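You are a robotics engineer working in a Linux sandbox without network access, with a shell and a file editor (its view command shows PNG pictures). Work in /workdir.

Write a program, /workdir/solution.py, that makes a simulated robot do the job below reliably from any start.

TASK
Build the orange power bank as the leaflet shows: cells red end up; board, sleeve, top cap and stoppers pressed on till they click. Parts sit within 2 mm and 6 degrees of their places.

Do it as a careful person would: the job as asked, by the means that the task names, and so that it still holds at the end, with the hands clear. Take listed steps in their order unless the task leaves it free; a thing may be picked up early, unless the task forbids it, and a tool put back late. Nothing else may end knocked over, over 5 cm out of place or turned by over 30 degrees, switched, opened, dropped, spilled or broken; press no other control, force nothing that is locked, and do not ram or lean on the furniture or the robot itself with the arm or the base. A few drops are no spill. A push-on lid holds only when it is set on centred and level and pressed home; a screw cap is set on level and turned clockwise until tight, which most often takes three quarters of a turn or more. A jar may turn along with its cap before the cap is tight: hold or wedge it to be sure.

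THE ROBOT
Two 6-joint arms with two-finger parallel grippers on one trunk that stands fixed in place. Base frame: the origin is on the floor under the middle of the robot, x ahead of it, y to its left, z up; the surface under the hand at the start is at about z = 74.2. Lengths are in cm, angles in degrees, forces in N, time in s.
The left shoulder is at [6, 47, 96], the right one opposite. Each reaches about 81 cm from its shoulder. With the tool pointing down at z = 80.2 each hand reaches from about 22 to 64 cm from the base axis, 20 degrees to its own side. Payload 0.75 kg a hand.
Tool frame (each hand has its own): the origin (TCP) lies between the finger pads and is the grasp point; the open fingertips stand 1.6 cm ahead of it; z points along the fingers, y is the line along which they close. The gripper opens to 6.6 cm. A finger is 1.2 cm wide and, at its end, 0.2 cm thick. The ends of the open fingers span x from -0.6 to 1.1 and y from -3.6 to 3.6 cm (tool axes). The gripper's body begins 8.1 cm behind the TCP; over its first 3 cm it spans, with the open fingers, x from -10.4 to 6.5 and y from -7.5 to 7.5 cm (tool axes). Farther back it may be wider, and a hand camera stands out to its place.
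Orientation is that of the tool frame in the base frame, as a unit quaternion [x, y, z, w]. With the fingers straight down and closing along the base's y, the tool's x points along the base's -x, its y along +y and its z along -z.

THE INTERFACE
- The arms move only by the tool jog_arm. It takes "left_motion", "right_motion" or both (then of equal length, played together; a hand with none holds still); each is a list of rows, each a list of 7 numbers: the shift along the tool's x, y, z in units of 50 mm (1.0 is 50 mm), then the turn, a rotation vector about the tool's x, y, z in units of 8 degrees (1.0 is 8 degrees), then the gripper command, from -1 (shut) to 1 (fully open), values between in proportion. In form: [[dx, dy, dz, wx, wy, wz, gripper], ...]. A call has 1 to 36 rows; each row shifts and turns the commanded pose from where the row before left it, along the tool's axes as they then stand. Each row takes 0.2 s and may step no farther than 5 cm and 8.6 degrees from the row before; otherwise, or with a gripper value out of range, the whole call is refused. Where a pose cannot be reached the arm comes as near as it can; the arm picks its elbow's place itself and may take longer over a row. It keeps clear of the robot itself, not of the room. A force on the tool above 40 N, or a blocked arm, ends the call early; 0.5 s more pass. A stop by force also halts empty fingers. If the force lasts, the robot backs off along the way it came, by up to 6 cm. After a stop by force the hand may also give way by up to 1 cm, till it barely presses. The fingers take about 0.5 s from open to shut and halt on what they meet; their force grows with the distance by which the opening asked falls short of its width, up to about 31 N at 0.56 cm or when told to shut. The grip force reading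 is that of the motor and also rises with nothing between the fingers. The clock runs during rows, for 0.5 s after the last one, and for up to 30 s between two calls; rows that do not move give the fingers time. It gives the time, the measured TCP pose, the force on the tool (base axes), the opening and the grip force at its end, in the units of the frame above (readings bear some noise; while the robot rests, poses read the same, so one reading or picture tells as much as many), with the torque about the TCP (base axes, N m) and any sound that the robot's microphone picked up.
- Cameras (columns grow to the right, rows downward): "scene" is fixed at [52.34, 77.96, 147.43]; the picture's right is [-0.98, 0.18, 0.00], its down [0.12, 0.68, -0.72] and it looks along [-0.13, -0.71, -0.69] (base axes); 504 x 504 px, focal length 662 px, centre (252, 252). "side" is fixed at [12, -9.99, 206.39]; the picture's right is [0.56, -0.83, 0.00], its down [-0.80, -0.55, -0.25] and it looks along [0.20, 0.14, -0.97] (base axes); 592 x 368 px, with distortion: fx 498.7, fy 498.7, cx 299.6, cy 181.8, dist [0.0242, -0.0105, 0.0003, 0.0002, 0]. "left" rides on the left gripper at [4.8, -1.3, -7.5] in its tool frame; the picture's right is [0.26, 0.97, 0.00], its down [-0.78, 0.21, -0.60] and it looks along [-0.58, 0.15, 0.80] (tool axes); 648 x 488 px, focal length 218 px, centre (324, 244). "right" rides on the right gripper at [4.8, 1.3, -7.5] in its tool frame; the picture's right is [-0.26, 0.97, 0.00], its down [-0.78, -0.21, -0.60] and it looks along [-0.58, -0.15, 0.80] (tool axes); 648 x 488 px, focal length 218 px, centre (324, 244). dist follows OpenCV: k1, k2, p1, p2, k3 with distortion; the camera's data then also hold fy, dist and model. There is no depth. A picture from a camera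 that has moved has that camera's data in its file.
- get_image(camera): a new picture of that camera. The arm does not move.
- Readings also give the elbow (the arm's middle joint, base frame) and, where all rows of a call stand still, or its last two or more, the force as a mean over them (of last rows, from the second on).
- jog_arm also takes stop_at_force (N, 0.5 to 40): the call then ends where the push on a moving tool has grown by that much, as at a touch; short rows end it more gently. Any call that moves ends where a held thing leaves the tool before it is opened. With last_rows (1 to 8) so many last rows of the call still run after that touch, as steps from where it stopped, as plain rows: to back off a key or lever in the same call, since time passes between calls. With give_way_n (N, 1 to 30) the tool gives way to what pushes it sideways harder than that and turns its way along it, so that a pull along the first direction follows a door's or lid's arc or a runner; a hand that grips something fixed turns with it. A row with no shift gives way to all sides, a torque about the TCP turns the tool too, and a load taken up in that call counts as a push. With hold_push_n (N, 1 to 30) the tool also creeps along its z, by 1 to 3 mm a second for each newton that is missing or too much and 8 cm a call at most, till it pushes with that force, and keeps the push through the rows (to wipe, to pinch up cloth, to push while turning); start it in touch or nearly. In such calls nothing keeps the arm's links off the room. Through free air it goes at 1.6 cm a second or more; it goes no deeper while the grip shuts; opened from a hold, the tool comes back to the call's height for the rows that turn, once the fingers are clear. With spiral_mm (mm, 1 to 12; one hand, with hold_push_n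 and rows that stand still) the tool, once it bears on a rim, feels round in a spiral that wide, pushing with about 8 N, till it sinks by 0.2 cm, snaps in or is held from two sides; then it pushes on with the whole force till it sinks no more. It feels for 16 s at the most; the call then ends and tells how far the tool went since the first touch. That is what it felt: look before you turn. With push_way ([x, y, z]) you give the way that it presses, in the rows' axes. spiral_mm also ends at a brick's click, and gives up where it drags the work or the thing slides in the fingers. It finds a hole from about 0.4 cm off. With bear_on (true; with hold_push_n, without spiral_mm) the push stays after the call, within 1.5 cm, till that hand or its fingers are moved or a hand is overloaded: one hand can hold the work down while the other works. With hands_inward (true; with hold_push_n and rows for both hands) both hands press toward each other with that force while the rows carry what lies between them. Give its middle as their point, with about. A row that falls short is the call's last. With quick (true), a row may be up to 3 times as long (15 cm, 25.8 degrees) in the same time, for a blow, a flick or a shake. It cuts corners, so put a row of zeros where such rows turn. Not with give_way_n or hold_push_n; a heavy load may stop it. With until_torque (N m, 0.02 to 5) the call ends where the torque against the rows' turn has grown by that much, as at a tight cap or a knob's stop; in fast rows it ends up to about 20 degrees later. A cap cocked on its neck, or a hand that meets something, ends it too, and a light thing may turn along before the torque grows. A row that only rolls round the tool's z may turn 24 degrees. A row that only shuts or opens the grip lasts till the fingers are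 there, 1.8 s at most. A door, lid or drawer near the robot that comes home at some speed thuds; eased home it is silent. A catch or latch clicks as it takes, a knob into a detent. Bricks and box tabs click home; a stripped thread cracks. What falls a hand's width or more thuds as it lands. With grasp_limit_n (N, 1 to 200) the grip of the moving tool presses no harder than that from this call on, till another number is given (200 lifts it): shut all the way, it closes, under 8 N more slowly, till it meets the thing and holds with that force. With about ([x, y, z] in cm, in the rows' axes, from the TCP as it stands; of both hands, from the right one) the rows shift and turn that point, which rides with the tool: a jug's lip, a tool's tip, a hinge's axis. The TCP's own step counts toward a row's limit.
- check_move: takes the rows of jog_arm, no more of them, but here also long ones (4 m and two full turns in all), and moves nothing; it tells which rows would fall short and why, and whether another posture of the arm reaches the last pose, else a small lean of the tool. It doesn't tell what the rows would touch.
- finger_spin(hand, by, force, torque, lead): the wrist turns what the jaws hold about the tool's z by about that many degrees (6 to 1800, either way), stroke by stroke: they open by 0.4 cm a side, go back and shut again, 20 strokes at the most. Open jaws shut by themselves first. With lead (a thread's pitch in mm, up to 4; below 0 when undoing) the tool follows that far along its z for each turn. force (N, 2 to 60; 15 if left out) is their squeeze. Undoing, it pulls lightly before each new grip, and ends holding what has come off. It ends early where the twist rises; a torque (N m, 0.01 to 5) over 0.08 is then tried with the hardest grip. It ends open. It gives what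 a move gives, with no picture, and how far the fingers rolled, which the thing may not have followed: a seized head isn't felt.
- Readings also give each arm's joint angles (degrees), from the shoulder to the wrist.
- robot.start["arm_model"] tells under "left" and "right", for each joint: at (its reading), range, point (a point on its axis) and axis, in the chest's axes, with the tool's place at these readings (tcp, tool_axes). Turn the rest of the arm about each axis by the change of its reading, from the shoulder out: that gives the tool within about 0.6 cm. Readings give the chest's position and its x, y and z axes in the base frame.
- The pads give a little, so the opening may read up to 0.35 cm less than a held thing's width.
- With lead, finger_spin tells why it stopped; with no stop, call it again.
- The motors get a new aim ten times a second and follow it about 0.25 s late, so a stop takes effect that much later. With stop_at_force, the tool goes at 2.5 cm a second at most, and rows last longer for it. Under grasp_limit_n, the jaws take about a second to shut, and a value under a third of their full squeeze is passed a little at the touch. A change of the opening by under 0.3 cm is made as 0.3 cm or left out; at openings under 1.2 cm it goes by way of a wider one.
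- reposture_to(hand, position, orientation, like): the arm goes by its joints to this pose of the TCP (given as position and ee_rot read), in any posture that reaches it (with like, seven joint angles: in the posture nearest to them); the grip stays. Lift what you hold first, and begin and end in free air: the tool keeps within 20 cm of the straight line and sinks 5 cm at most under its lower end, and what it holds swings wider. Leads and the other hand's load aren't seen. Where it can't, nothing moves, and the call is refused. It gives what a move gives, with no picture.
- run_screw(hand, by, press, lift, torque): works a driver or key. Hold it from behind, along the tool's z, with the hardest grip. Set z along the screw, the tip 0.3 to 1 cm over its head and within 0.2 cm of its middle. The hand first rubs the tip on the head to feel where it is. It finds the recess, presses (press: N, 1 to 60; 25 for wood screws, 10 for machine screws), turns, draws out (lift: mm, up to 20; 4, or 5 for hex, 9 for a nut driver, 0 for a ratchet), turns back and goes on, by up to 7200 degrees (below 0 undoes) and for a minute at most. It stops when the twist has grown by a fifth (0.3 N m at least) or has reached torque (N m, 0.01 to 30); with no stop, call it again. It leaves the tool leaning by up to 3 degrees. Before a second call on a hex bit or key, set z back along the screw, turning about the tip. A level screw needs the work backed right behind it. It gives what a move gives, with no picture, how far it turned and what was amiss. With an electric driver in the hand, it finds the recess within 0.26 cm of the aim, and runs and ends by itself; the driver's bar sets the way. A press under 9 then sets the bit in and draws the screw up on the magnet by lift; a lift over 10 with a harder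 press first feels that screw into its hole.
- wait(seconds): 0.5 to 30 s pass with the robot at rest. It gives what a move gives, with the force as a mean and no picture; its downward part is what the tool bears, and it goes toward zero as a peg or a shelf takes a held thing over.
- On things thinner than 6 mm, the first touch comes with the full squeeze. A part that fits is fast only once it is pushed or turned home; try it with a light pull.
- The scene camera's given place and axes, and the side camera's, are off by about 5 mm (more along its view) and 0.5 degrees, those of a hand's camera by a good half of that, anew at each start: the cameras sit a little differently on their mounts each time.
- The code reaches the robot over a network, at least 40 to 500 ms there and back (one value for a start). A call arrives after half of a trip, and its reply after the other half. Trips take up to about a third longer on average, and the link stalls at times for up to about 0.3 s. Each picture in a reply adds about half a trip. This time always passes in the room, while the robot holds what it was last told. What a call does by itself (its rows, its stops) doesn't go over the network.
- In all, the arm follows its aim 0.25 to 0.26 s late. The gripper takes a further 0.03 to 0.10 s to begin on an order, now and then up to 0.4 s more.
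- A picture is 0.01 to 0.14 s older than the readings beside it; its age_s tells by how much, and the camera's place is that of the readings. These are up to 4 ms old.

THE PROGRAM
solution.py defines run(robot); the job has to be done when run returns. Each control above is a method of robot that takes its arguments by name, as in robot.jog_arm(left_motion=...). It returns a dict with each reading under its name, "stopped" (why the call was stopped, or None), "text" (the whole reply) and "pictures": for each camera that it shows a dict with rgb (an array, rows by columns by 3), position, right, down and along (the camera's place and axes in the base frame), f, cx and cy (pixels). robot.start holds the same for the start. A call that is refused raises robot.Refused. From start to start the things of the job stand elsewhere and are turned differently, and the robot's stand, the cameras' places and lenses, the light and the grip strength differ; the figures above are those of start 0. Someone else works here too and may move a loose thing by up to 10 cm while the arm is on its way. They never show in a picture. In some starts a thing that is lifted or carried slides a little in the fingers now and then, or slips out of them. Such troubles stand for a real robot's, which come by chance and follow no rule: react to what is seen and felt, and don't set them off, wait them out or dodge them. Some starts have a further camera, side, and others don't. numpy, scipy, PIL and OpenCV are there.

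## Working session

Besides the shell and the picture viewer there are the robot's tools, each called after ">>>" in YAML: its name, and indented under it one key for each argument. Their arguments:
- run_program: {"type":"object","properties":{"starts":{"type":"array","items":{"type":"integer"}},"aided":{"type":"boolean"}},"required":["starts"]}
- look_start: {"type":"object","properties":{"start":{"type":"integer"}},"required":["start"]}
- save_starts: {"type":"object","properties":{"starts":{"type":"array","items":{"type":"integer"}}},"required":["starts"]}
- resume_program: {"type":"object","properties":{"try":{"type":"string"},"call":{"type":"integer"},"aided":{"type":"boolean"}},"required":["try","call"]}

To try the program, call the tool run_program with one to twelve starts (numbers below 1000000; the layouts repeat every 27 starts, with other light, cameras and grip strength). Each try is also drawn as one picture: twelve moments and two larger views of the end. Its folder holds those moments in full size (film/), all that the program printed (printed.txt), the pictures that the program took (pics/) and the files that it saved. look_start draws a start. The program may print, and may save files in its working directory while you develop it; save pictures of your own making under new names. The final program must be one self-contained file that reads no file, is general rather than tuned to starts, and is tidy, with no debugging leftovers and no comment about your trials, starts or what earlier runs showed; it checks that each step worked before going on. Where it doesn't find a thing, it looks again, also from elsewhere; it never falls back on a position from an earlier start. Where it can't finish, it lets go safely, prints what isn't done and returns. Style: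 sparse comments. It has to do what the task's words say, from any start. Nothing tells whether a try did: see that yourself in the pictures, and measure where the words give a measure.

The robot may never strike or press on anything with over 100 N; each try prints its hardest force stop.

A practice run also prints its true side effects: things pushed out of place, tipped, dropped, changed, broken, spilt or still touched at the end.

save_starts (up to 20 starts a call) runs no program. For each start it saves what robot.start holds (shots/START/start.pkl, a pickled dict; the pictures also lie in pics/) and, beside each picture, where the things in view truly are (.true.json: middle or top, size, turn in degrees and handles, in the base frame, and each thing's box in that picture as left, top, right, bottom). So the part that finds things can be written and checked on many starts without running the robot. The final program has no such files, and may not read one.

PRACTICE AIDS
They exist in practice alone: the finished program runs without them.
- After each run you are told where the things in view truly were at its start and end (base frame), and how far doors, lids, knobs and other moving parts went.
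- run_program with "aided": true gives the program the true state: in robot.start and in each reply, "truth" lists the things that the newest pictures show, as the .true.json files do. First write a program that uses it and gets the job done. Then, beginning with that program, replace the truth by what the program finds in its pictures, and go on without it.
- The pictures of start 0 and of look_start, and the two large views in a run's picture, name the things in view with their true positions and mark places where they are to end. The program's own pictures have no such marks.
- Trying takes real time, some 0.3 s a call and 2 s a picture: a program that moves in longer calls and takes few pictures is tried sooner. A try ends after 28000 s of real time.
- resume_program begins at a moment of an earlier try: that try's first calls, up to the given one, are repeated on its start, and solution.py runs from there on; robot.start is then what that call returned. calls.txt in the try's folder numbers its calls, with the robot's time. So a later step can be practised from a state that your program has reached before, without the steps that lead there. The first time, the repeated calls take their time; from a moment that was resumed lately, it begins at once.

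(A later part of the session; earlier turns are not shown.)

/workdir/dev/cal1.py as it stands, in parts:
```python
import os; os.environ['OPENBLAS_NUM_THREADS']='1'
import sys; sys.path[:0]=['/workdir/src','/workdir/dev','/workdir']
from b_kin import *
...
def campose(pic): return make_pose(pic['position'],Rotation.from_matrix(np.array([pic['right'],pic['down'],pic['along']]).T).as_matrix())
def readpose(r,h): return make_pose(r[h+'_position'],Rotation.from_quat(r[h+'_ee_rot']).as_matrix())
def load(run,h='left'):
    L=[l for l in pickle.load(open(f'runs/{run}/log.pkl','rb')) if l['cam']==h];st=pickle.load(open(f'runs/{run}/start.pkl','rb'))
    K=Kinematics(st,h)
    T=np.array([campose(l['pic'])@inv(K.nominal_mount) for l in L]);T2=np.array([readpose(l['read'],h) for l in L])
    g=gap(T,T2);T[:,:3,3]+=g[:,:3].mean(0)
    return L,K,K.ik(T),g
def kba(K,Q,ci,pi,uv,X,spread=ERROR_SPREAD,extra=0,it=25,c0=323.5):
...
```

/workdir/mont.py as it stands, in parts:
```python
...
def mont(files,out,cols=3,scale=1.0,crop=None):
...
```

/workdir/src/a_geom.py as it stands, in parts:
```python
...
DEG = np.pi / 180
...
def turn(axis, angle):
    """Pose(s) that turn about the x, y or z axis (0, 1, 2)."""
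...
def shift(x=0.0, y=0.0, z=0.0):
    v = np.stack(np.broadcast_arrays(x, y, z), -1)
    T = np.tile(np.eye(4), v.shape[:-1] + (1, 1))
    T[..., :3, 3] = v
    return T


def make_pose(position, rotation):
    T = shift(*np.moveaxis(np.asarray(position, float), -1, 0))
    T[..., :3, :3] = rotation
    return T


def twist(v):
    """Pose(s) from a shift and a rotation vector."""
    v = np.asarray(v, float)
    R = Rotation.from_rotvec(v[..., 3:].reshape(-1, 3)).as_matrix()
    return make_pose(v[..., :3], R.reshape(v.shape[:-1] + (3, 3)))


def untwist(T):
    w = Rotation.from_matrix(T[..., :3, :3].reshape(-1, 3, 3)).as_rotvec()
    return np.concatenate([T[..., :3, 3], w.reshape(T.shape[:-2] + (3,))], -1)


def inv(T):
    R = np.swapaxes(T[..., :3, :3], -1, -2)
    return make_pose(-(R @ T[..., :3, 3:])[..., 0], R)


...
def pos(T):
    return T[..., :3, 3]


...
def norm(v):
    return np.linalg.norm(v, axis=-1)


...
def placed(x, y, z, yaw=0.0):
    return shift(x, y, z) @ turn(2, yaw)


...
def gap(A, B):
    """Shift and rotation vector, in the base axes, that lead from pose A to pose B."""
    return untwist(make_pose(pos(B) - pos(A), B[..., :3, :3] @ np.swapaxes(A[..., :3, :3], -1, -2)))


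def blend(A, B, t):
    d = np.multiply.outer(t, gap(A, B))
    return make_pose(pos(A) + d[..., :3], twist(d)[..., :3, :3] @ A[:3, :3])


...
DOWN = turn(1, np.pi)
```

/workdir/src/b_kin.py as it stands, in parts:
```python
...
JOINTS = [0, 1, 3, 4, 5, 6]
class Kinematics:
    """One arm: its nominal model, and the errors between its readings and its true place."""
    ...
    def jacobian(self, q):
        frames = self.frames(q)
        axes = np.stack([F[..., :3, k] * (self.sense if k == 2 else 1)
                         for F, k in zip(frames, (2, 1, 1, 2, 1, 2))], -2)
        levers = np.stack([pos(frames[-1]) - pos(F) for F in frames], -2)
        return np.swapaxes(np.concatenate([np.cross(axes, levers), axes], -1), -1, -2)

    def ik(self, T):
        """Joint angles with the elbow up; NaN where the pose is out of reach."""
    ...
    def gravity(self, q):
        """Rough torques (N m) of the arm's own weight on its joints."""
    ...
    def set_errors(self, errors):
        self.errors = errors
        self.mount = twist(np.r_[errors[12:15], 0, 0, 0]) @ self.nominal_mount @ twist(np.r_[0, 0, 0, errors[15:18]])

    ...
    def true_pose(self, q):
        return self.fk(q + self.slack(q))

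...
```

View /workdir/v/a.png

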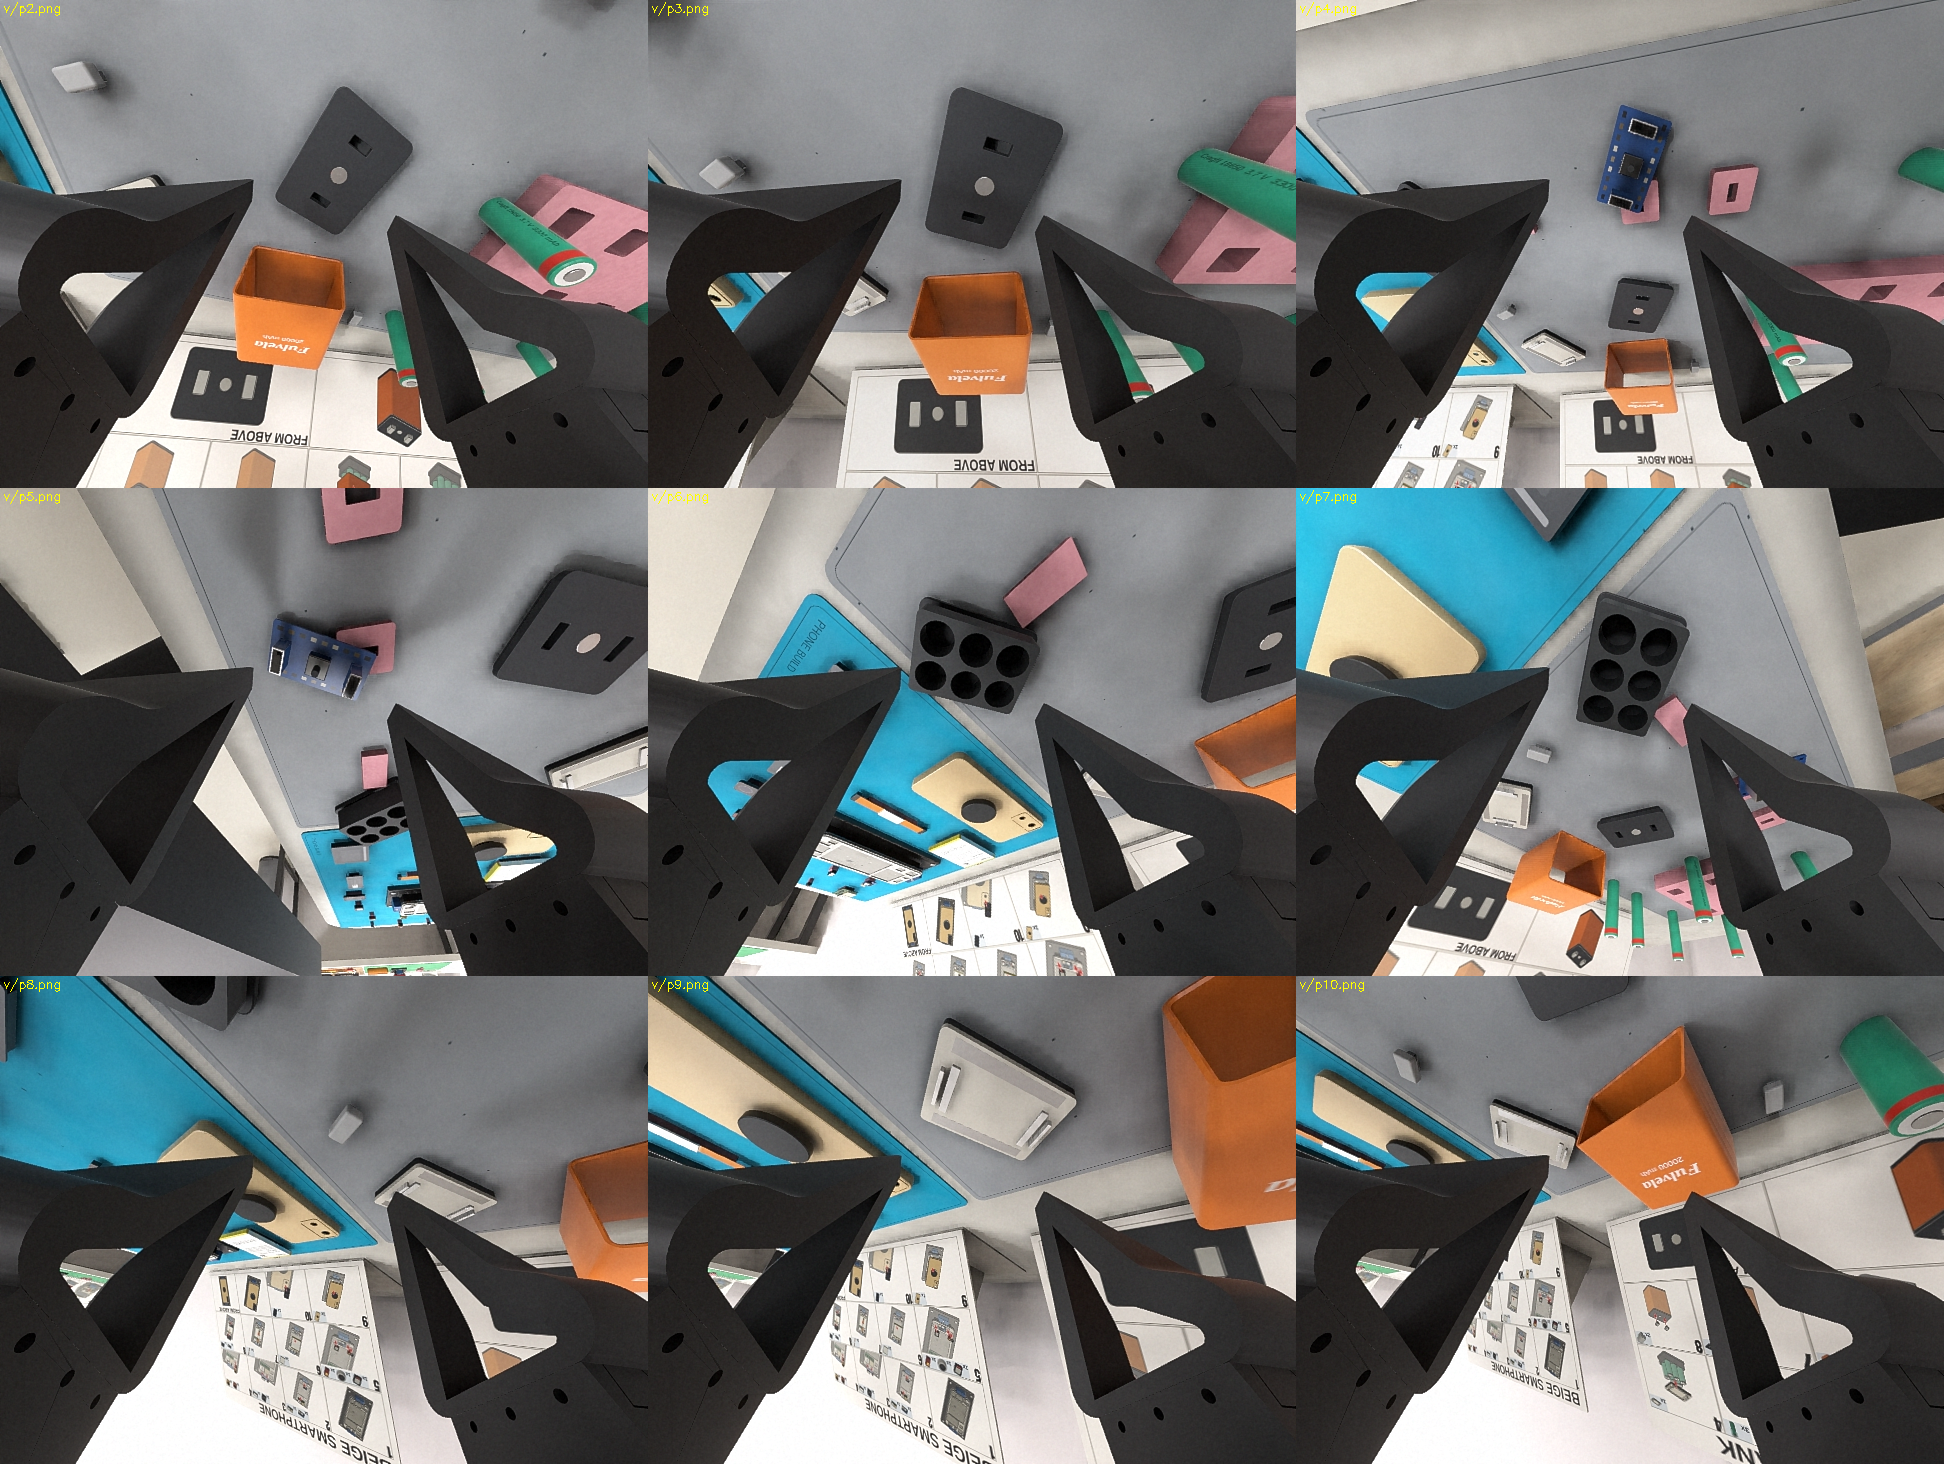

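View /workdir/v/c.png

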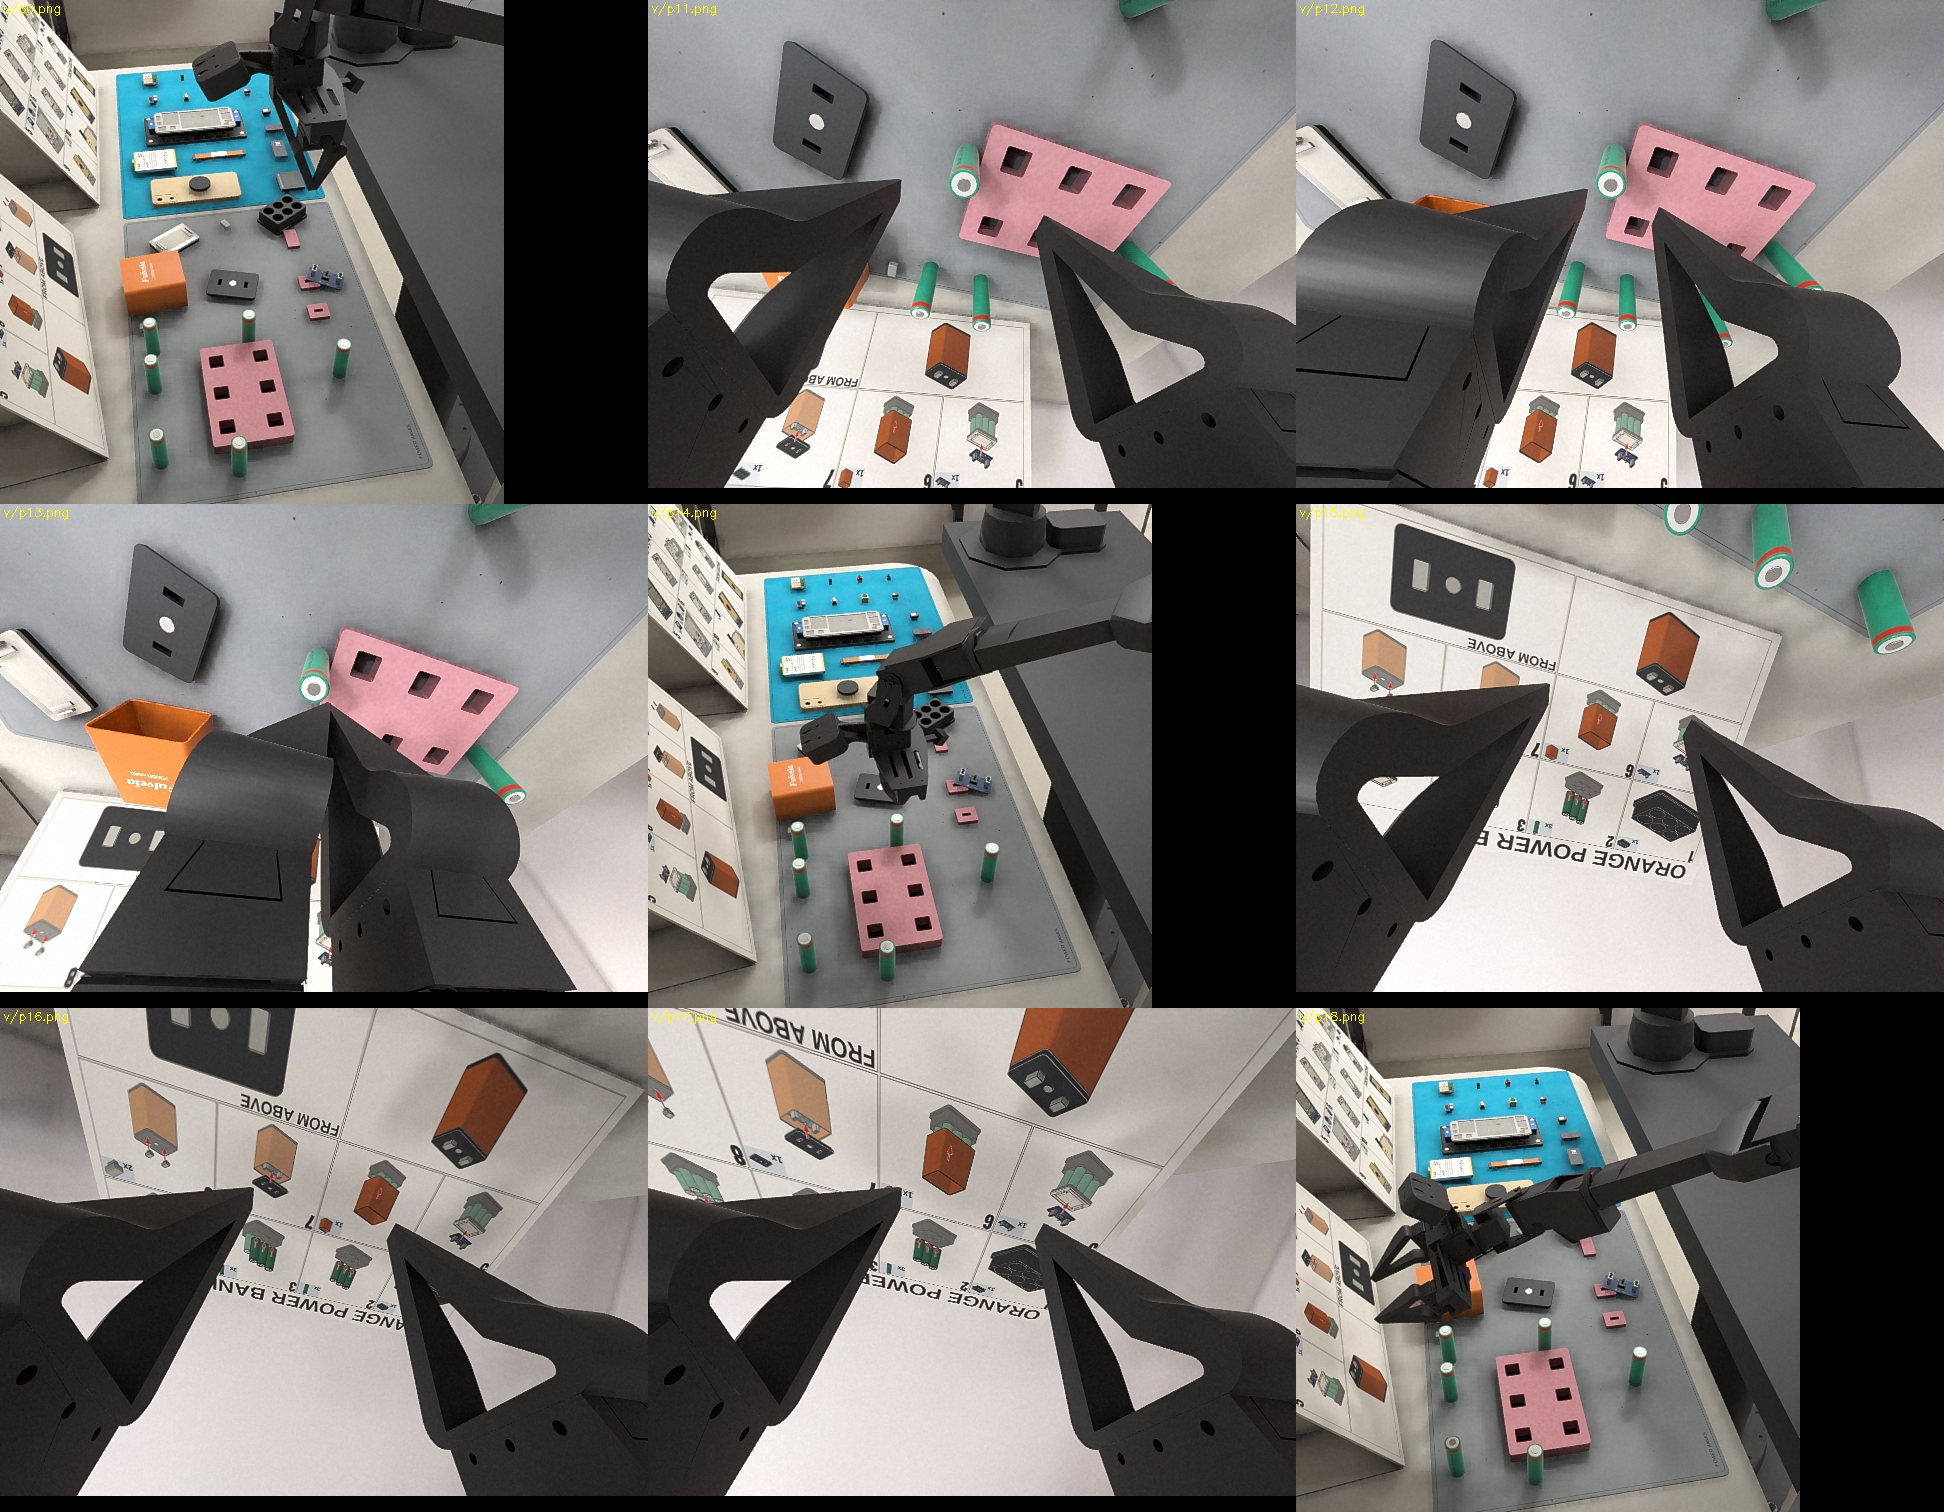

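```bash
cd /workdir; cat > dev/meas.py <<'EOF'
from cal1 import *
from mont import *
def views(run,cal):
    L=[l for l in pickle.load(open(f'runs/{run}/log.pkl','rb')) if l['cam']=='left']
    st=pickle.load(open(f'runs/{cal}/start.pkl','rb'));K=Kinematics(st,'left')
    T=np.array([campose(l['pic'])@inv(K.nominal_mount) for l in L]);T2=np.array([readpose(l['read'],'left') for l in L])
    g=gap(T,T2);T[:,:3,3]+=g[:,:3].mean(0)
    K.set_errors(pickle.load(open(f'runs/{cal}/kba.pkl','rb'))[0][:18])
    C=K.true_pose(K.ik(T))@K.mount
    return L,C
KK=np.array([[F,0,323.5],[0,F,243.5],[0,0,1]])
def rect(l,C,P,w=5,h=4,s=0.0125,gam=1,gridl=True):
    A=inv(C)@P;Hm=KK@A[:3,[0,1,3]]@np.array([[s,0,-w],[0,-s,h],[0,0,1]])
    o=cv2.warpPerspective(l['pic']['rgb'][...,::-1],Hm,(int(2*w/s),int(2*h/s)),flags=cv2.INTER_CUBIC|cv2.WARP_INVERSE_MAP)
    o=(255*(o/255.)**gam).astype(np.uint8)
    if gridl:
      for x in np.arange(-int(w),int(w)+.1,0.5):
        for y in np.arange(-int(h),int(h)+.1,0.5):
            cv2.circle(o,(int(round((x+w)/s)),int(round((h-y)/s))),2 if x==0 or y==0 else 1,(0,0,255) if x%1==0 and y%1==0 else (0,255,255),-1)
    return o
if __name__=='__main__':
    L,C=views('005_start0','006_start0')
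    ims=[rect(L[i],C[i],placed(42.5,9.8,75.2,162*DEG),4.5,3.2,gam=.6) for i in (0,1)]
    ims+=[rect(L[i],C[i],placed(31.9,-4.6,76.6,33*DEG),4.5,3.2,gam=.45) for i in (4,5)]
    ims+=[rect(L[7],C[7],placed(50.4,-1.7,z,-148*DEG),4.5,3.2,gam=2) for z in (74.8,75.4)]
    mont(ims,'v/a.png',2)
EOF
python3 dev/meas.py
```

```text
(no output)
```

View /workdir/v/a.png

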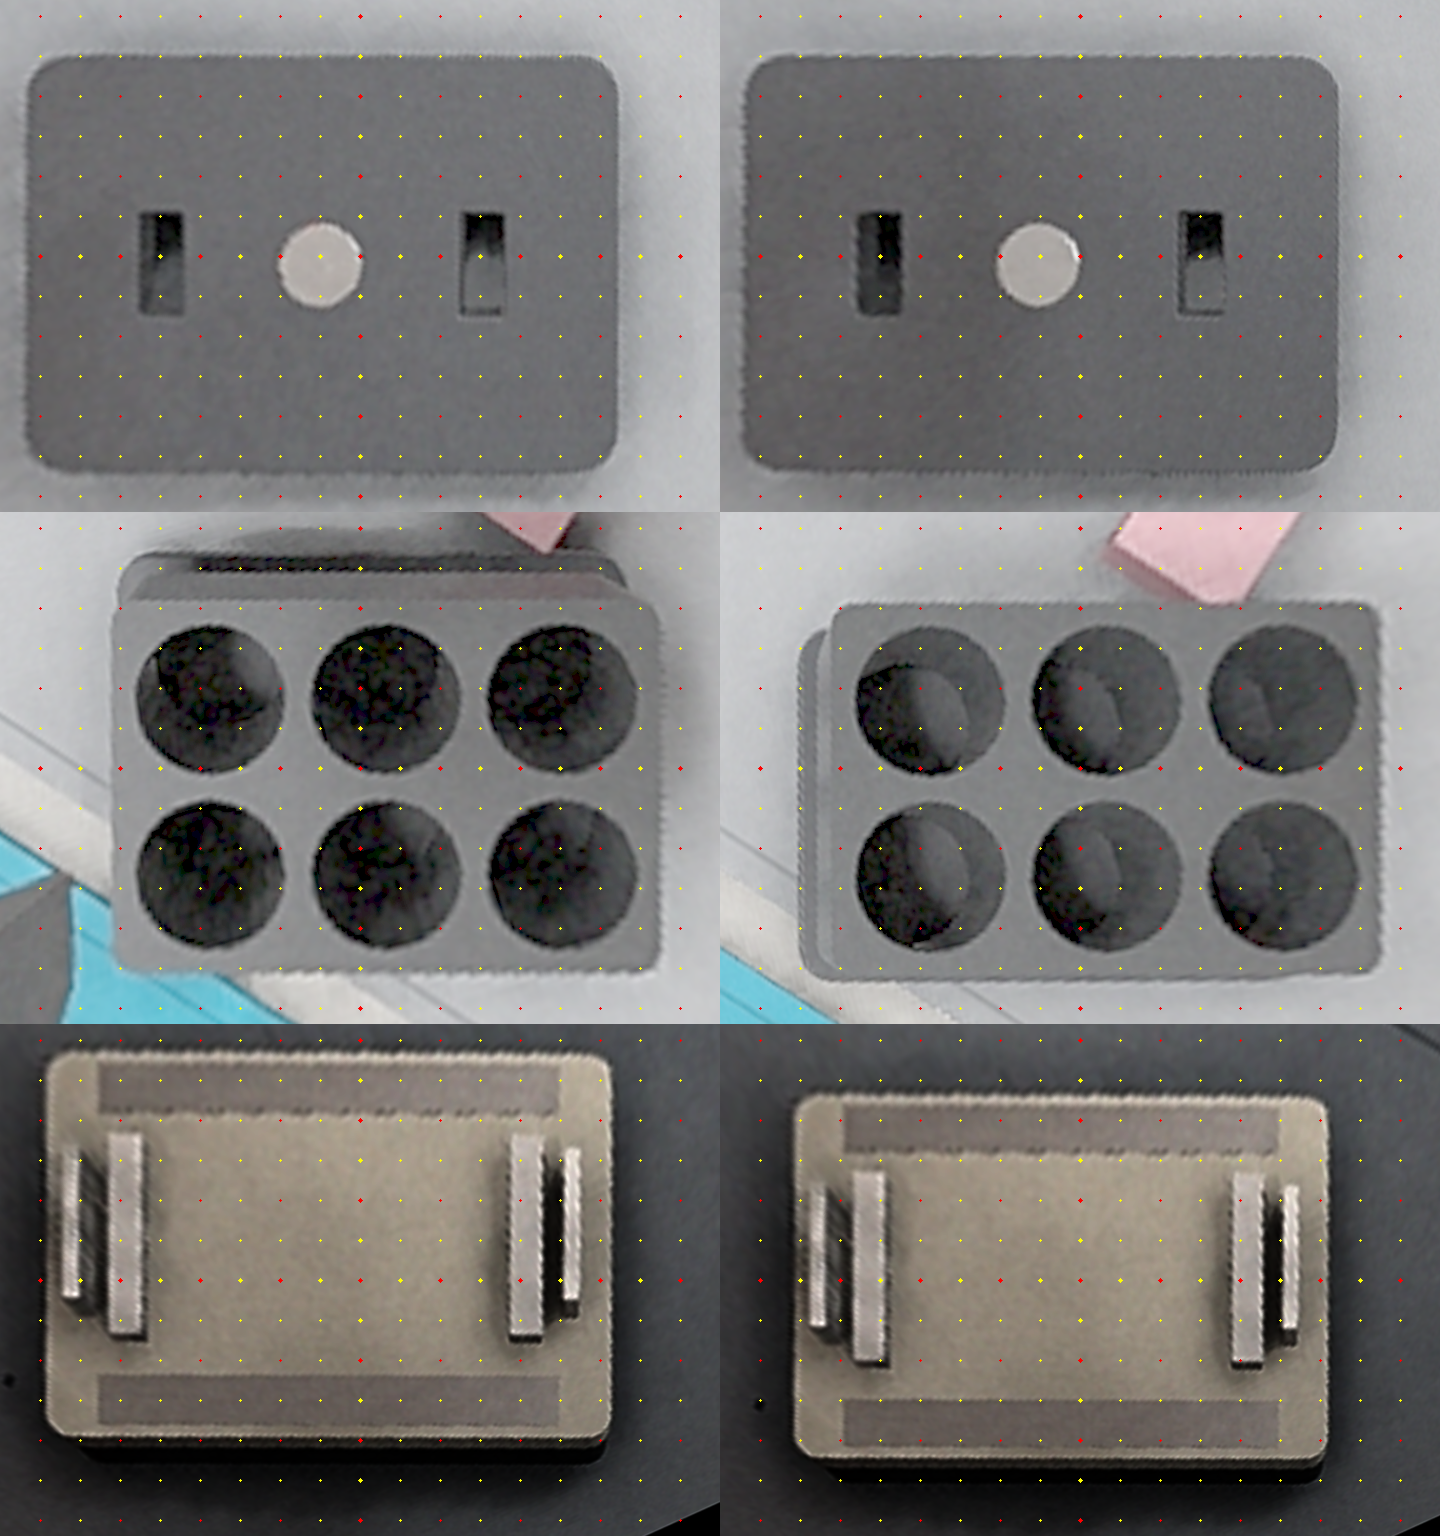

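```bash
cd /workdir; cat > dev/an5.py <<'EOF'
from cal1 import *
for run in ['008_start8','007_start0','007_start8']:
    d=pickle.load(open(f'runs/{run}/log.pkl','rb'))
    log,st=d
    K=Kinematics(st,'left')
    try:
        QC=np.array([l[-2] for l in log]);R=[l[-1] for l in log]
    except Exception as e: print(e,log[0]);continue
    Q=np.array([r['left_joint angles'] for r in R])[:,JOINTS]*DEG
    W=np.array([np.r_[r['left_force'],np.array(r['left_ft_torque'])*100] for r in R])
    tau=np.einsum('nij,ni->nj',K.jacobian(Q),W)/100
    print(run,len(Q))
    for j in range(6):
        A=np.c_[(QC-Q)[:,j],np.ones(len(Q))];c,*_=np.linalg.lstsq(A,tau[:,j],rcond=None)
        print(j,c,'res',(A@c-tau[:,j]).std(),'deg',(A@c-tau[:,j]).std()/abs(c[0])/DEG,'range',np.ptp((QC-Q)[:,j])/DEG)
    T=np.array([readpose(r,'left') for r in R]);print((K.ik(T)-Q).mean(0)/DEG,(K.ik(T)-Q).std(0)/DEG)
print(R[5]['text']);print({k:v for k,v in R[5].items() if k!='text'})
EOF
python3 dev/an5.py; cat runs/007_start0/solution.py
```

```text
008_start8 124
0 [-3.513 -0.038] res 0.21779844742461235 deg 3.552252760898766 range 0.8000000000000012
1 [-33.9    -0.163] res 0.8010772441250823 deg 1.353946185251006 range 3.3000000000000016
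2 [-17.176  -0.395] res 0.7531455973740849 deg 2.5123495077977784 range 2.8999999999999977
3 [-12.474  -0.004] res 0.1037003741332317 deg 0.47630136660298306 range 0.8500000000000004
4 [-18.637  -0.101] res 0.28305933668960176 deg 0.8702050560664988 range 1.3000000000000083
5 [-1.715 -0.015] res 0.02900731281974034 deg 0.9689089869143487 range 1.1000000000000014
[-0.01   0.024 -0.018 -0.01   0.006  0.005] [0.04  0.052 0.066 0.052 0.073 0.069]
007_start0 112
0 [-25.792   0.014] res 0.20896579709491966 deg 0.46420470216638726 range 0.7874999999999955
1 [-14.83    0.152] res 0.7952528144735062 deg 3.0724004354457524 range 2.112500000000002
2 [-205.04     0.501] res 1.1012069240489837 deg 0.30771820389496135 range 1.7750000000000041
3 [-17.555   0.026] res 0.09916761949636745 deg 0.3236662773931104 range 0.8500000000000001
4 [88.24   0.301] res 1.2550148484460588 deg 0.8149036911839177 range 1.0499999999999983
5 [-5.158 -0.008] res 0.03813544823823658 deg 0.42365373415899965 range 1.0499999999999983
[ 0.001  0.023 -0.032 -0.008  0.014  0.019] [0.032 0.041 0.059 0.061 0.068 0.065]
007_start8 112
0 [-15.523   0.033] res 0.21468299101533572 deg 0.7924081424983681 range 0.6000000000000009
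1 [-18.21    0.177] res 0.7266475981980824 deg 2.2863615852453414 range 1.9624999999999988
2 [-200.528    0.2  ] res 1.0402323359015033 deg 0.29722035164861343 range 1.6375
3 [-20.068   0.015] res 0.08822783585126137 deg 0.2518936767303322 range 0.85
4 [106.023   0.392] res 1.097959434083688 deg 0.5933474400267901 range 1.1000000000000079
5 [-5.785 -0.009] res 0.03191183724458615 deg 0.3160407251823442 range 0.9000000000000012
[-0.009  0.021 -0.02  -0.008 -0.002  0.012] [0.04  0.044 0.065 0.058 0.079 0.071]
t: 9.2
left_position: [38.39, 17.97, 86.81]
left_ee_rot: [-0.012, 0.999, 0.011, -0.031]
left_force: [-5.9, 5.0, -0.1]
left_ft_torque: [-0.18, -0.09, 0.04]
left_opening: 6.6
left_gripper_force: 0.0
left_joint angles: [41.1, 25.2, 0.0, 92.4, 1.6, 66.0, 41.8]
left_elbow: [19.72, 35.12, 120.6]
right_position: [20.0, -24.84, 107.92]
right_ee_rot: [-0.001, 1.0, 0.002, 0.002]
right_force: [1.3, 3.4, 1.7]
right_ft_torque: [0.1, -0.06, -0.03]
right_opening: 6.6
right_gripper_force: 0.0
right_joint angles: [57.7, -18.4, 0.0, 105.4, 0.0, 92.7, 57.6]
right_elbow: [3.99, -50.2, 126.3]
left joints allow a turn about the tool's z of: [210.0, -130.0]
chest position: [0.0, -0.01, 96.02]
chest axes: [[1.0, 0.0, 0.0], [0.0, 1.0, 0.0], [0.0, 0.0, 1.0]]
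{'stopped': None, 't': 9.2, 'left_position': [38.39, 17.97, 86.81], 'left_ee_rot': [-0.012, 0.999, 0.011, -0.031], 'left_force': [-5.9, 5.0, -0.1], 'left_ft_torque': [-0.18, -0.09, 0.04], 'left_opening': 6.6, 'left_gripper_force': 0.0, 'left_joint angles': [41.1, 25.2, 0.0, 92.4, 1.6, 66.0, 41.8], 'left_elbow': [19.72, 35.12, 120.6], 'right_position': [20.0, -24.84, 107.92], 'right_ee_rot': [-0.001, 1.0, 0.002, 0.002], 'right_force': [1.3, 3.4, 1.7], 'right_ft_torque': [0.1, -0.06, -0.03], 'right_opening': 6.6, 'right_gripper_force': 0.0, 'right_joint angles': [57.7, -18.4, 0.0, 105.4, 0.0, 92.7, 57.6], 'right_elbow': [3.99, -50.2, 126.3], "left joints allow a turn about the tool's z of": [210.0, -130.0], 'chest position': [0.0, -0.01, 96.02], 'chest axes': [[1.0, 0.0, 0.0], [0.0, 1.0, 0.0], [0.0, 0.0, 1.0]], 'pictures': {}}
import sys; sys.path.insert(0,'/workdir/dev')
from kin0 import *
def run(robot):
    L=H(robot,'left');Rr=H(robot,'right')
    A=Arm(robot.start,'left')
    import builtins,kin0;kin0.print=lambda *a,**k:None
    Rr.go([20,-25,108],D)
    L.go([40,18,88],D,hold=3)
    q0,_=A.ik(L.p,L.R,jq(L.r,'left'))
    log=[]
    def cmd(dq,hold=0):
        r=L.go(*A.fk(q0+np.radians(dq)),hold=hold);log.append((q0+np.radians(dq),r))
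    amp=np.array([1.5,2.5,2.5,2,2,2])
    for k in range(80):
        ph=(k/32+np.array([0,0,.5,.25,.1,.3])*min(1,k/8))%1
        cmd(amp*np.interp(ph,[0,.25,.75,1],[0,1,-1,0]))
    for s in (1,-1,1,-1):
        cmd(amp*s*2)
        for k in range(6): cmd(amp*s*2)
        log.append((q0+np.radians(amp*s*2),robot.wait(seconds=10)))
    pickle.dump((log,robot.start),open('log.pkl','wb'))
```

```bash
cd /workdir; cat runs/006_start0/solution.py; cat > dev/an6.py <<'EOF'
from cal1 import *
from mont import *
ims=[]
D=[]
for run in ['006_start0','006_start8']:
    L,K,Q,g=load(run)
    QC=K.ik(np.array([make_pose(*l['cmd']) for l in L]))
    T=np.array([make_pose(*l['cmd']) for l in L])
    d=np.zeros_like(Q)
    for i in range(1,len(L)):
        dist=max(norm(pos(T[i])-pos(T[i-1]))/3,norm(gap(T[i],T[i-1])[3:])/7/DEG,1)
        d[i]=QC[i]-K.ik(blend(T[i-1],T[i],1-1/dist))
    D.append((Q,QC-Q,d,K.gravity(Q)))
for j in range(6):
    im=np.full((330,500,3),255,np.uint8)
    X=np.concatenate([x[3][:,j] if j in(1,2,3,4) else x[0][:,j] for x in D]);x0,x1=X.min(),X.max()+1e-9
    for k,(Q,E,d,G) in enumerate(D):
        x=G[:,j] if j in(1,2,3,4) else Q[:,j]
        for a,b,c in zip(x,E[:,j]/DEG,d[:,j]/DEG):
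            if abs(c)>.3: cv2.circle(im,(int(20+(a-x0)/(x1-x0)*460),int(130-b*(80 if j==1 else 130))),3,[(255,0,0),(0,0,255)][int(c>0)],-1 if k else 1)
    for b in np.arange(-2.5,1.1,.5): y=int(130-b*(80 if j==1 else 130));cv2.line(im,(0,y),(500,y),(200,200,200));cv2.putText(im,'%.1f'%b,(0,y),0,.4,(0,0,0))
    cv2.putText(im,'j%d %.2f..%.2f'%(j,x0,x1),(200,320),0,.5,(0,0,0));ims.append(im)
mont(ims,'v/a.png',3)
EOF
python3 dev/an6.py
```

```text
import sys; sys.path.insert(0,'/workdir/dev')
from kin0 import *
def run(robot):
    L=H(robot,'left');Rr=H(robot,'right')
    A=Arm(robot.start,'left')
    Rr.go([20,-25,108],D)
    L.snap('scene');L.snap('side')
    rng=np.random.default_rng(1)
    q=jq(robot.start,'left');n=0
    while n<70:
        p=np.array([rng.uniform(26,52),rng.uniform(0,42),rng.uniform(86,98)])
        yaw=rng.uniform(-150,90)
        R=Ry(rng.uniform(-25,10))@Rx(rng.uniform(-20,12))@Rz(yaw)@D
        if np.linalg.norm(p-L.p)>20 and n or np.linalg.norm(R2rv(R@L.R.T))>1.6: continue
        qq=q;ok=True
        for t in np.linspace(0,1,8):
            qq,e=A.ik(L.p+(p-L.p)*t,rv2R(R2rv(R@L.R.T)*t)@L.R,qq)
            if e>0.01 or (qq<A.lim[:,0]+.1).any() or (qq>A.lim[:,1]-.1).any() or qq[2]<0.4 or abs(qq[4])<0.4: ok=False;break
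        if not ok: continue
        q=qq;n+=1
        L.go(p,R,hold=1);L.snap(tag='r')
        if n%7==0:
            for d in ([1,0,0],[-2,0,0],[1,1,0],[0,-2,0]):
                L.go(L.p+d,R,hold=1);L.snap(tag='s')
    L.save();pickle.dump(robot.start,open('start.pkl','wb'))
```

View /workdir/v/a.png

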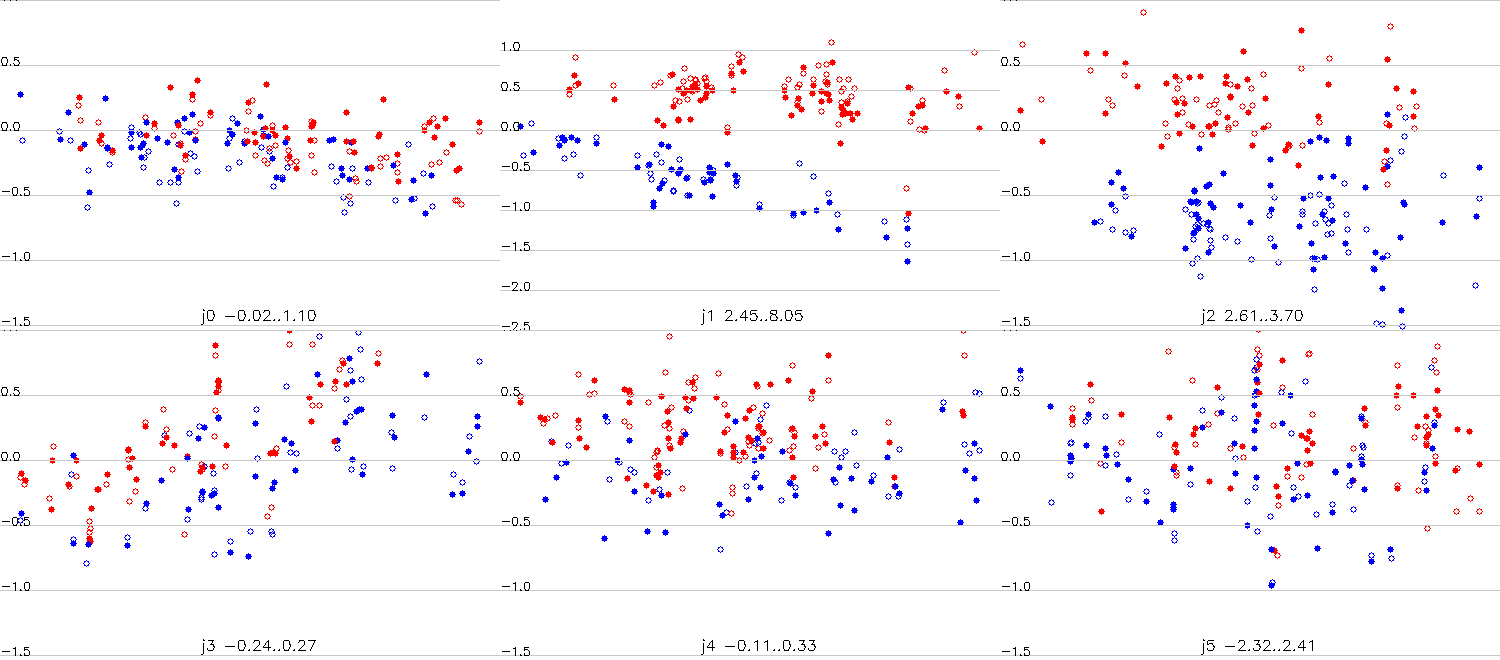

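```bash
cd /workdir; head -c 1500 runs/006_start0/calls.txt; echo; python3 - <<'EOF'
import pickle
st=pickle.load(open('/workdir/shots/0/start.pkl','rb'))
print({k:v for k,v in st.items() if k not in('pictures','text')})
EOF
```

```text
1 2.5 s jog_arm
2 3.0 s get_image
3 3.5 s get_image
4 7.0 s jog_arm
5 7.4 s get_image
6 9.8 s jog_arm
7 10.2 s get_image
8 12.8 s jog_arm
9 13.2 s get_image
10 16.2 s jog_arm
11 16.6 s get_image
12 20.4 s jog_arm
13 20.8 s get_image
14 23.2 s jog_arm
15 23.6 s get_image
16 27.0 s jog_arm
17 27.4 s get_image
18 28.8 s jog_arm
19 29.1 s get_image
20 30.5 s jog_arm
21 30.9 s get_image
22 32.3 s jog_arm
23 32.7 s get_image
24 34.1 s jog_arm
25 34.5 s get_image
26 37.2 s jog_arm
27 37.6 s get_image
28 41.4 s jog_arm
29 41.8 s get_image
30 43.8 s jog_arm
31 44.2 s get_image
32 46.6 s jog_arm
33 46.9 s get_image
34 49.6 s jog_arm
35 49.9 s get_image
36 52.3 s jog_arm
37 52.7 s get_image
38 54.9 s jog_arm
39 55.3 s get_image
40 56.7 s jog_arm
41 57.2 s get_image
42 58.7 s jog_arm
43 59.0 s get_image
44 60.5 s jog_arm
45 60.8 s get_image
46 62.2 s jog_arm
47 62.6 s get_image
48 65.5 s jog_arm
49 65.9 s get_image
50 68.9 s jog_arm
51 69.3 s get_image
52 71.5 s jog_arm
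53 71.9 s get_image
54 73.7 s jog_arm
55 74.1 s get_image
56 76.9 s jog_arm
57 77.2 s get_image
58 80.1 s jog_arm
59 80.4 s get_image
60 84.5 s jog_arm
61 84.8 s get_image
62 86.2 s jog_arm
63 86.5 s get_image
64 88.0 s jog_arm
65 88.3 s get_image
66 89.8 s jog_arm
67 90.2 s get_image
68 91.6 s jog_arm
69 92.0 s get_image
70 95.2 s jog_arm
71 95.6 s get_image
72 98.0 s jog_arm
73 98.3 s get_image
74 102.1 s jog_arm
75 102.5 s get_image
76 104.8 s jog_arm
77 105.4 s get_image
78 108.2 s jog_arm
79 108.5 s get_image
80 111.
{'stopped': None, 't': 0.0, 'left_position': [36.18, 20.93, 104.82], 'left_ee_rot': [0.001, 1.0, 0.006, -0.006], 'left_force': [-0.6, 0.0, -0.1], 'left_ft_torque': [0.03, -0.06, 0.0], 'left_opening': 6.59, 'left_gripper_force': 0.1, 'left_joint angles': [40.9, 8.3, 0.0, 81.7, -0.1, 90.9, 40.7], 'left_elbow': [13.79, 40.32, 124.8], 'right_position': [34.62, -6.67, 101.8], 'right_ee_rot': [-0.002, 1.0, -0.007, -0.004], 'right_force': [-0.8, -0.2, -0.6], 'right_ft_torque': [0.04, -0.05, 0.0], 'right_opening': 6.59, 'right_gripper_force': 0.1, 'right_joint angles': [54.7, 29.4, 0.0, 55.8, 0.0, 95.9, 54.4], 'right_elbow': [17.51, -30.8, 119.21], 'chest position': [0.01, 0.0, 96.01], 'chest axes': [[1.0, -0.0002, 0.0], [0.0002, 1.0, 0.0], [0.0, 0.0, 1.0]], 'arm_model': {'left': {'at': [40.88, 8.34, 0.01, 81.74, -0.06, 90.93, 40.73], 'range': [[-175.0, 175.0], [-104.0, 70.0], [0.0, 0.0], [2.0, 178.0], [-175.0, 175.0], [-105.0, 126.0], [-175.0, 175.0]], 'point': [[6.0, 47.0, -4.8], [6.0, 47.0, 0.0], [6.0, 47.0, 0.0], [13.74, 40.3, 28.82], [28.86, 27.21, 28.79], [36.42, 20.66, 28.78], [36.29, 20.79, 18.31]], 'axis': [[0.0, 0.0, -1.0], [0.6545, 0.756, 0.0], [0.0, 0.0, 0.0], [0.6545, 0.756, 0.0], [-0.756, 0.6545, 0.0014], [0.6545, 0.756, 0.001], [0.0126, -0.0122,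 0.9998]], 'slides': [False, False, False, False, False, False, False], 'tcp': [36.18, 20.9, 8.81], 'tool_axes': [[-0.9999, 0.0019, 0.0119], [0.002, 0.9999, 0.0122], [-0.0118, 0.0122, -0.9999]]}, 'right': {'at': [54.65, 29.37, 0.0, 55.76, -0.03, 95.85, 54.43], 'range': [[-175.0, 175.0], [-104.0, 70.0], [0.0, 0.0], [2.0, 178.0], [-175.0, 175.0], [-105.0, 126.0], [-175.0, 175.0]], 'point': [[6.0, -47.0, -4.81], [6.0, -47.0, 0.0], [6.0, -47.0, 0.0], [17.51, -30.77, 23.22], [29.04, -14.51, 24.92], [34.81, -6.38, 25.77], [34.71, -6.53, 15.3]], 'axis': [[0.0, 0.0, 1.0], [-0.8157, 0.5785, 0.0], [0.0, 0.0, 0.0], [-0.8157, 0.5785, 0.0], [0.5764, 0.8127, 0.0849], [-0.8157, 0.5785, -0.0005], [-0.0095, -0.0142, -0.9999]], 'slides': [False, False, False, False, False, False, False], 'tcp': [34.62, -6.67, 5.8], 'tool_axes': [[-1.0, -0.0031, 0.0088], [-0.0032, 0.9999, -0.0142], [-0.0087, -0.0142, -0.9999]]}}}
```

```bash
cd /workdir; cat > dev/raw.py <<'EOF'
import os; os.environ['OPENBLAS_NUM_THREADS']='1'
import sys; sys.path[:0]=['/workdir/src','/workdir/dev','/workdir']
from b_kin import *
import pickle,time
np.set_printoptions(precision=2,suppress=True,linewidth=170)
def readpose(r,h): return make_pose(r[h+'_position'],Rotation.from_quat(r[h+'_ee_rot']).as_matrix())
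UNITS=np.array([5,5,5,8*DEG,8*DEG,8*DEG])
class Raw:
    def __init__(s,robot,h):
        s.robot=robot;s.h=h;s.K=Kinematics(robot.start,h);s.aim=readpose(robot.start,h);s.g=1.;s.log=[];s.take(robot.start,'start')
    def take(s,r,tag,**kw):
        s.r=r;s.T=readpose(r,s.h);s.q=np.array(r[s.h+'_joint angles'])[JOINTS]*DEG
        s.log.append(dict(tag=tag,aim=s.aim,r={k:v for k,v in r.items() if k!='pictures'},real=time.time(),**kw))
    def rows(s,poses):
        out=[]
        for T in poses:
            row=np.round(untwist(inv(s.aim)@T)/UNITS,3);s.aim=s.aim@twist(row*UNITS);out.append([*map(float,row),s.g])
        return out
    def go(s,T,step=3,hold=0,tag='',g=None,**kw):
        if g is not None:s.g=g
        d=gap(s.aim,T);n=int(max(1,np.ceil(norm(d[:3])/step),np.ceil(norm(d[3:])/7/DEG)))
        P=blend(s.aim,T,np.arange(0,n+1)/n);rows=s.rows(P[1:])+[[0,0,0,0,0,0,s.g]]*hold
        for i in range(0,len(rows),36): r=s.robot.jog_arm(**{s.h+'_motion':rows[i:i+36]},**kw)
        s.take(r,tag,dq=s.K.ik(P[-1])-s.K.ik(P[-2]),n=n)
    def repo(s,T):
        q=s.K.ik(T)/DEG
        r=s.robot.reposture_to(hand=s.h,position=pos(T).tolist(),orientation=Rotation.from_matrix(T[:3,:3]).as_quat().tolist(),like=np.insert(q,2,0).tolist())
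        s.aim=T;s.take(r,'repo')
    def show(s,tag=''):
        print(tag,'t',s.r['t'],'aim',pos(s.aim),'at',pos(s.T),'lag',(s.K.ik(s.aim)-s.q)/DEG,'F',s.r[s.h+'_force'],s.r['stopped'],flush=True)
EOF
cat > solution.py <<'EOF'
import sys; sys.path.insert(0,'/workdir/dev')
from raw import *
def run(robot):
    L=Raw(robot,'left');R=Raw(robot,'right')
    R.go(shift(20,-25,108)@DOWN)
    L.repo(shift(36,18,95)@DOWN);L.show('repo');print(L.r['text'])
    rng=np.random.default_rng(1);n=0
    while n<70:
        T=shift(rng.uniform(22,52),rng.uniform(0,42),rng.uniform(86,98))@turn(1,rng.uniform(-25,10)*DEG)@turn(0,rng.uniform(-20,12)*DEG)@turn(2,rng.uniform(-150,90)*DEG)@DOWN
        d=gap(L.aim,T)
        if norm(d[:3])>14 or norm(d[3:])>.7: continue
        Q=L.K.ik(blend(L.aim,T,np.linspace(0,1,8)))
        if not np.isfinite(Q).all() or (abs(Q)>2.8).any() or (Q[:,2]<.4).any() or (Q[:,4]<.4).any() or (Q[:,4]>2).any(): continue
        L.go(T,tag='rand');n+=1
    at=lambda z:shift(36,18,z)@DOWN
    L.go(at(92),g=-1);L.go(at(80));L.show('above')
    for z in np.arange(76,71.4,-.5): L.go(at(z),tag='press',hold=2);L.show('press')
    L.go(at(82));L.go(at(79));L.show('up')
    for f in (2,5,12):
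        L.go(at(72),step=.25,stop_at_force=f,tag='stop');L.show('stop%d'%f);L.aim=L.T
        if f==2: print(L.r['text'])
        L.go(L.aim,hold=2);L.show('  still')
        L.go(at(82));L.go(at(79));L.show('  up');L.repo(at(82));L.go(at(79));L.show('  repo')
    for f in (3,12,25):
        L.go(at(76));L.show('near');L.go(L.aim,hold=10,hold_push_n=f,tag='hold');L.show('hold%d'%f);L.aim=L.T
        if f==3: print(L.r['text'])
        L.go(at(82));L.go(at(79));L.show('  up');L.repo(at(82));L.go(at(79));L.show('  repo')
    pickle.dump((L.log,robot.start),open('log.pkl','wb'))
EOF
```

```text
(no output)
```

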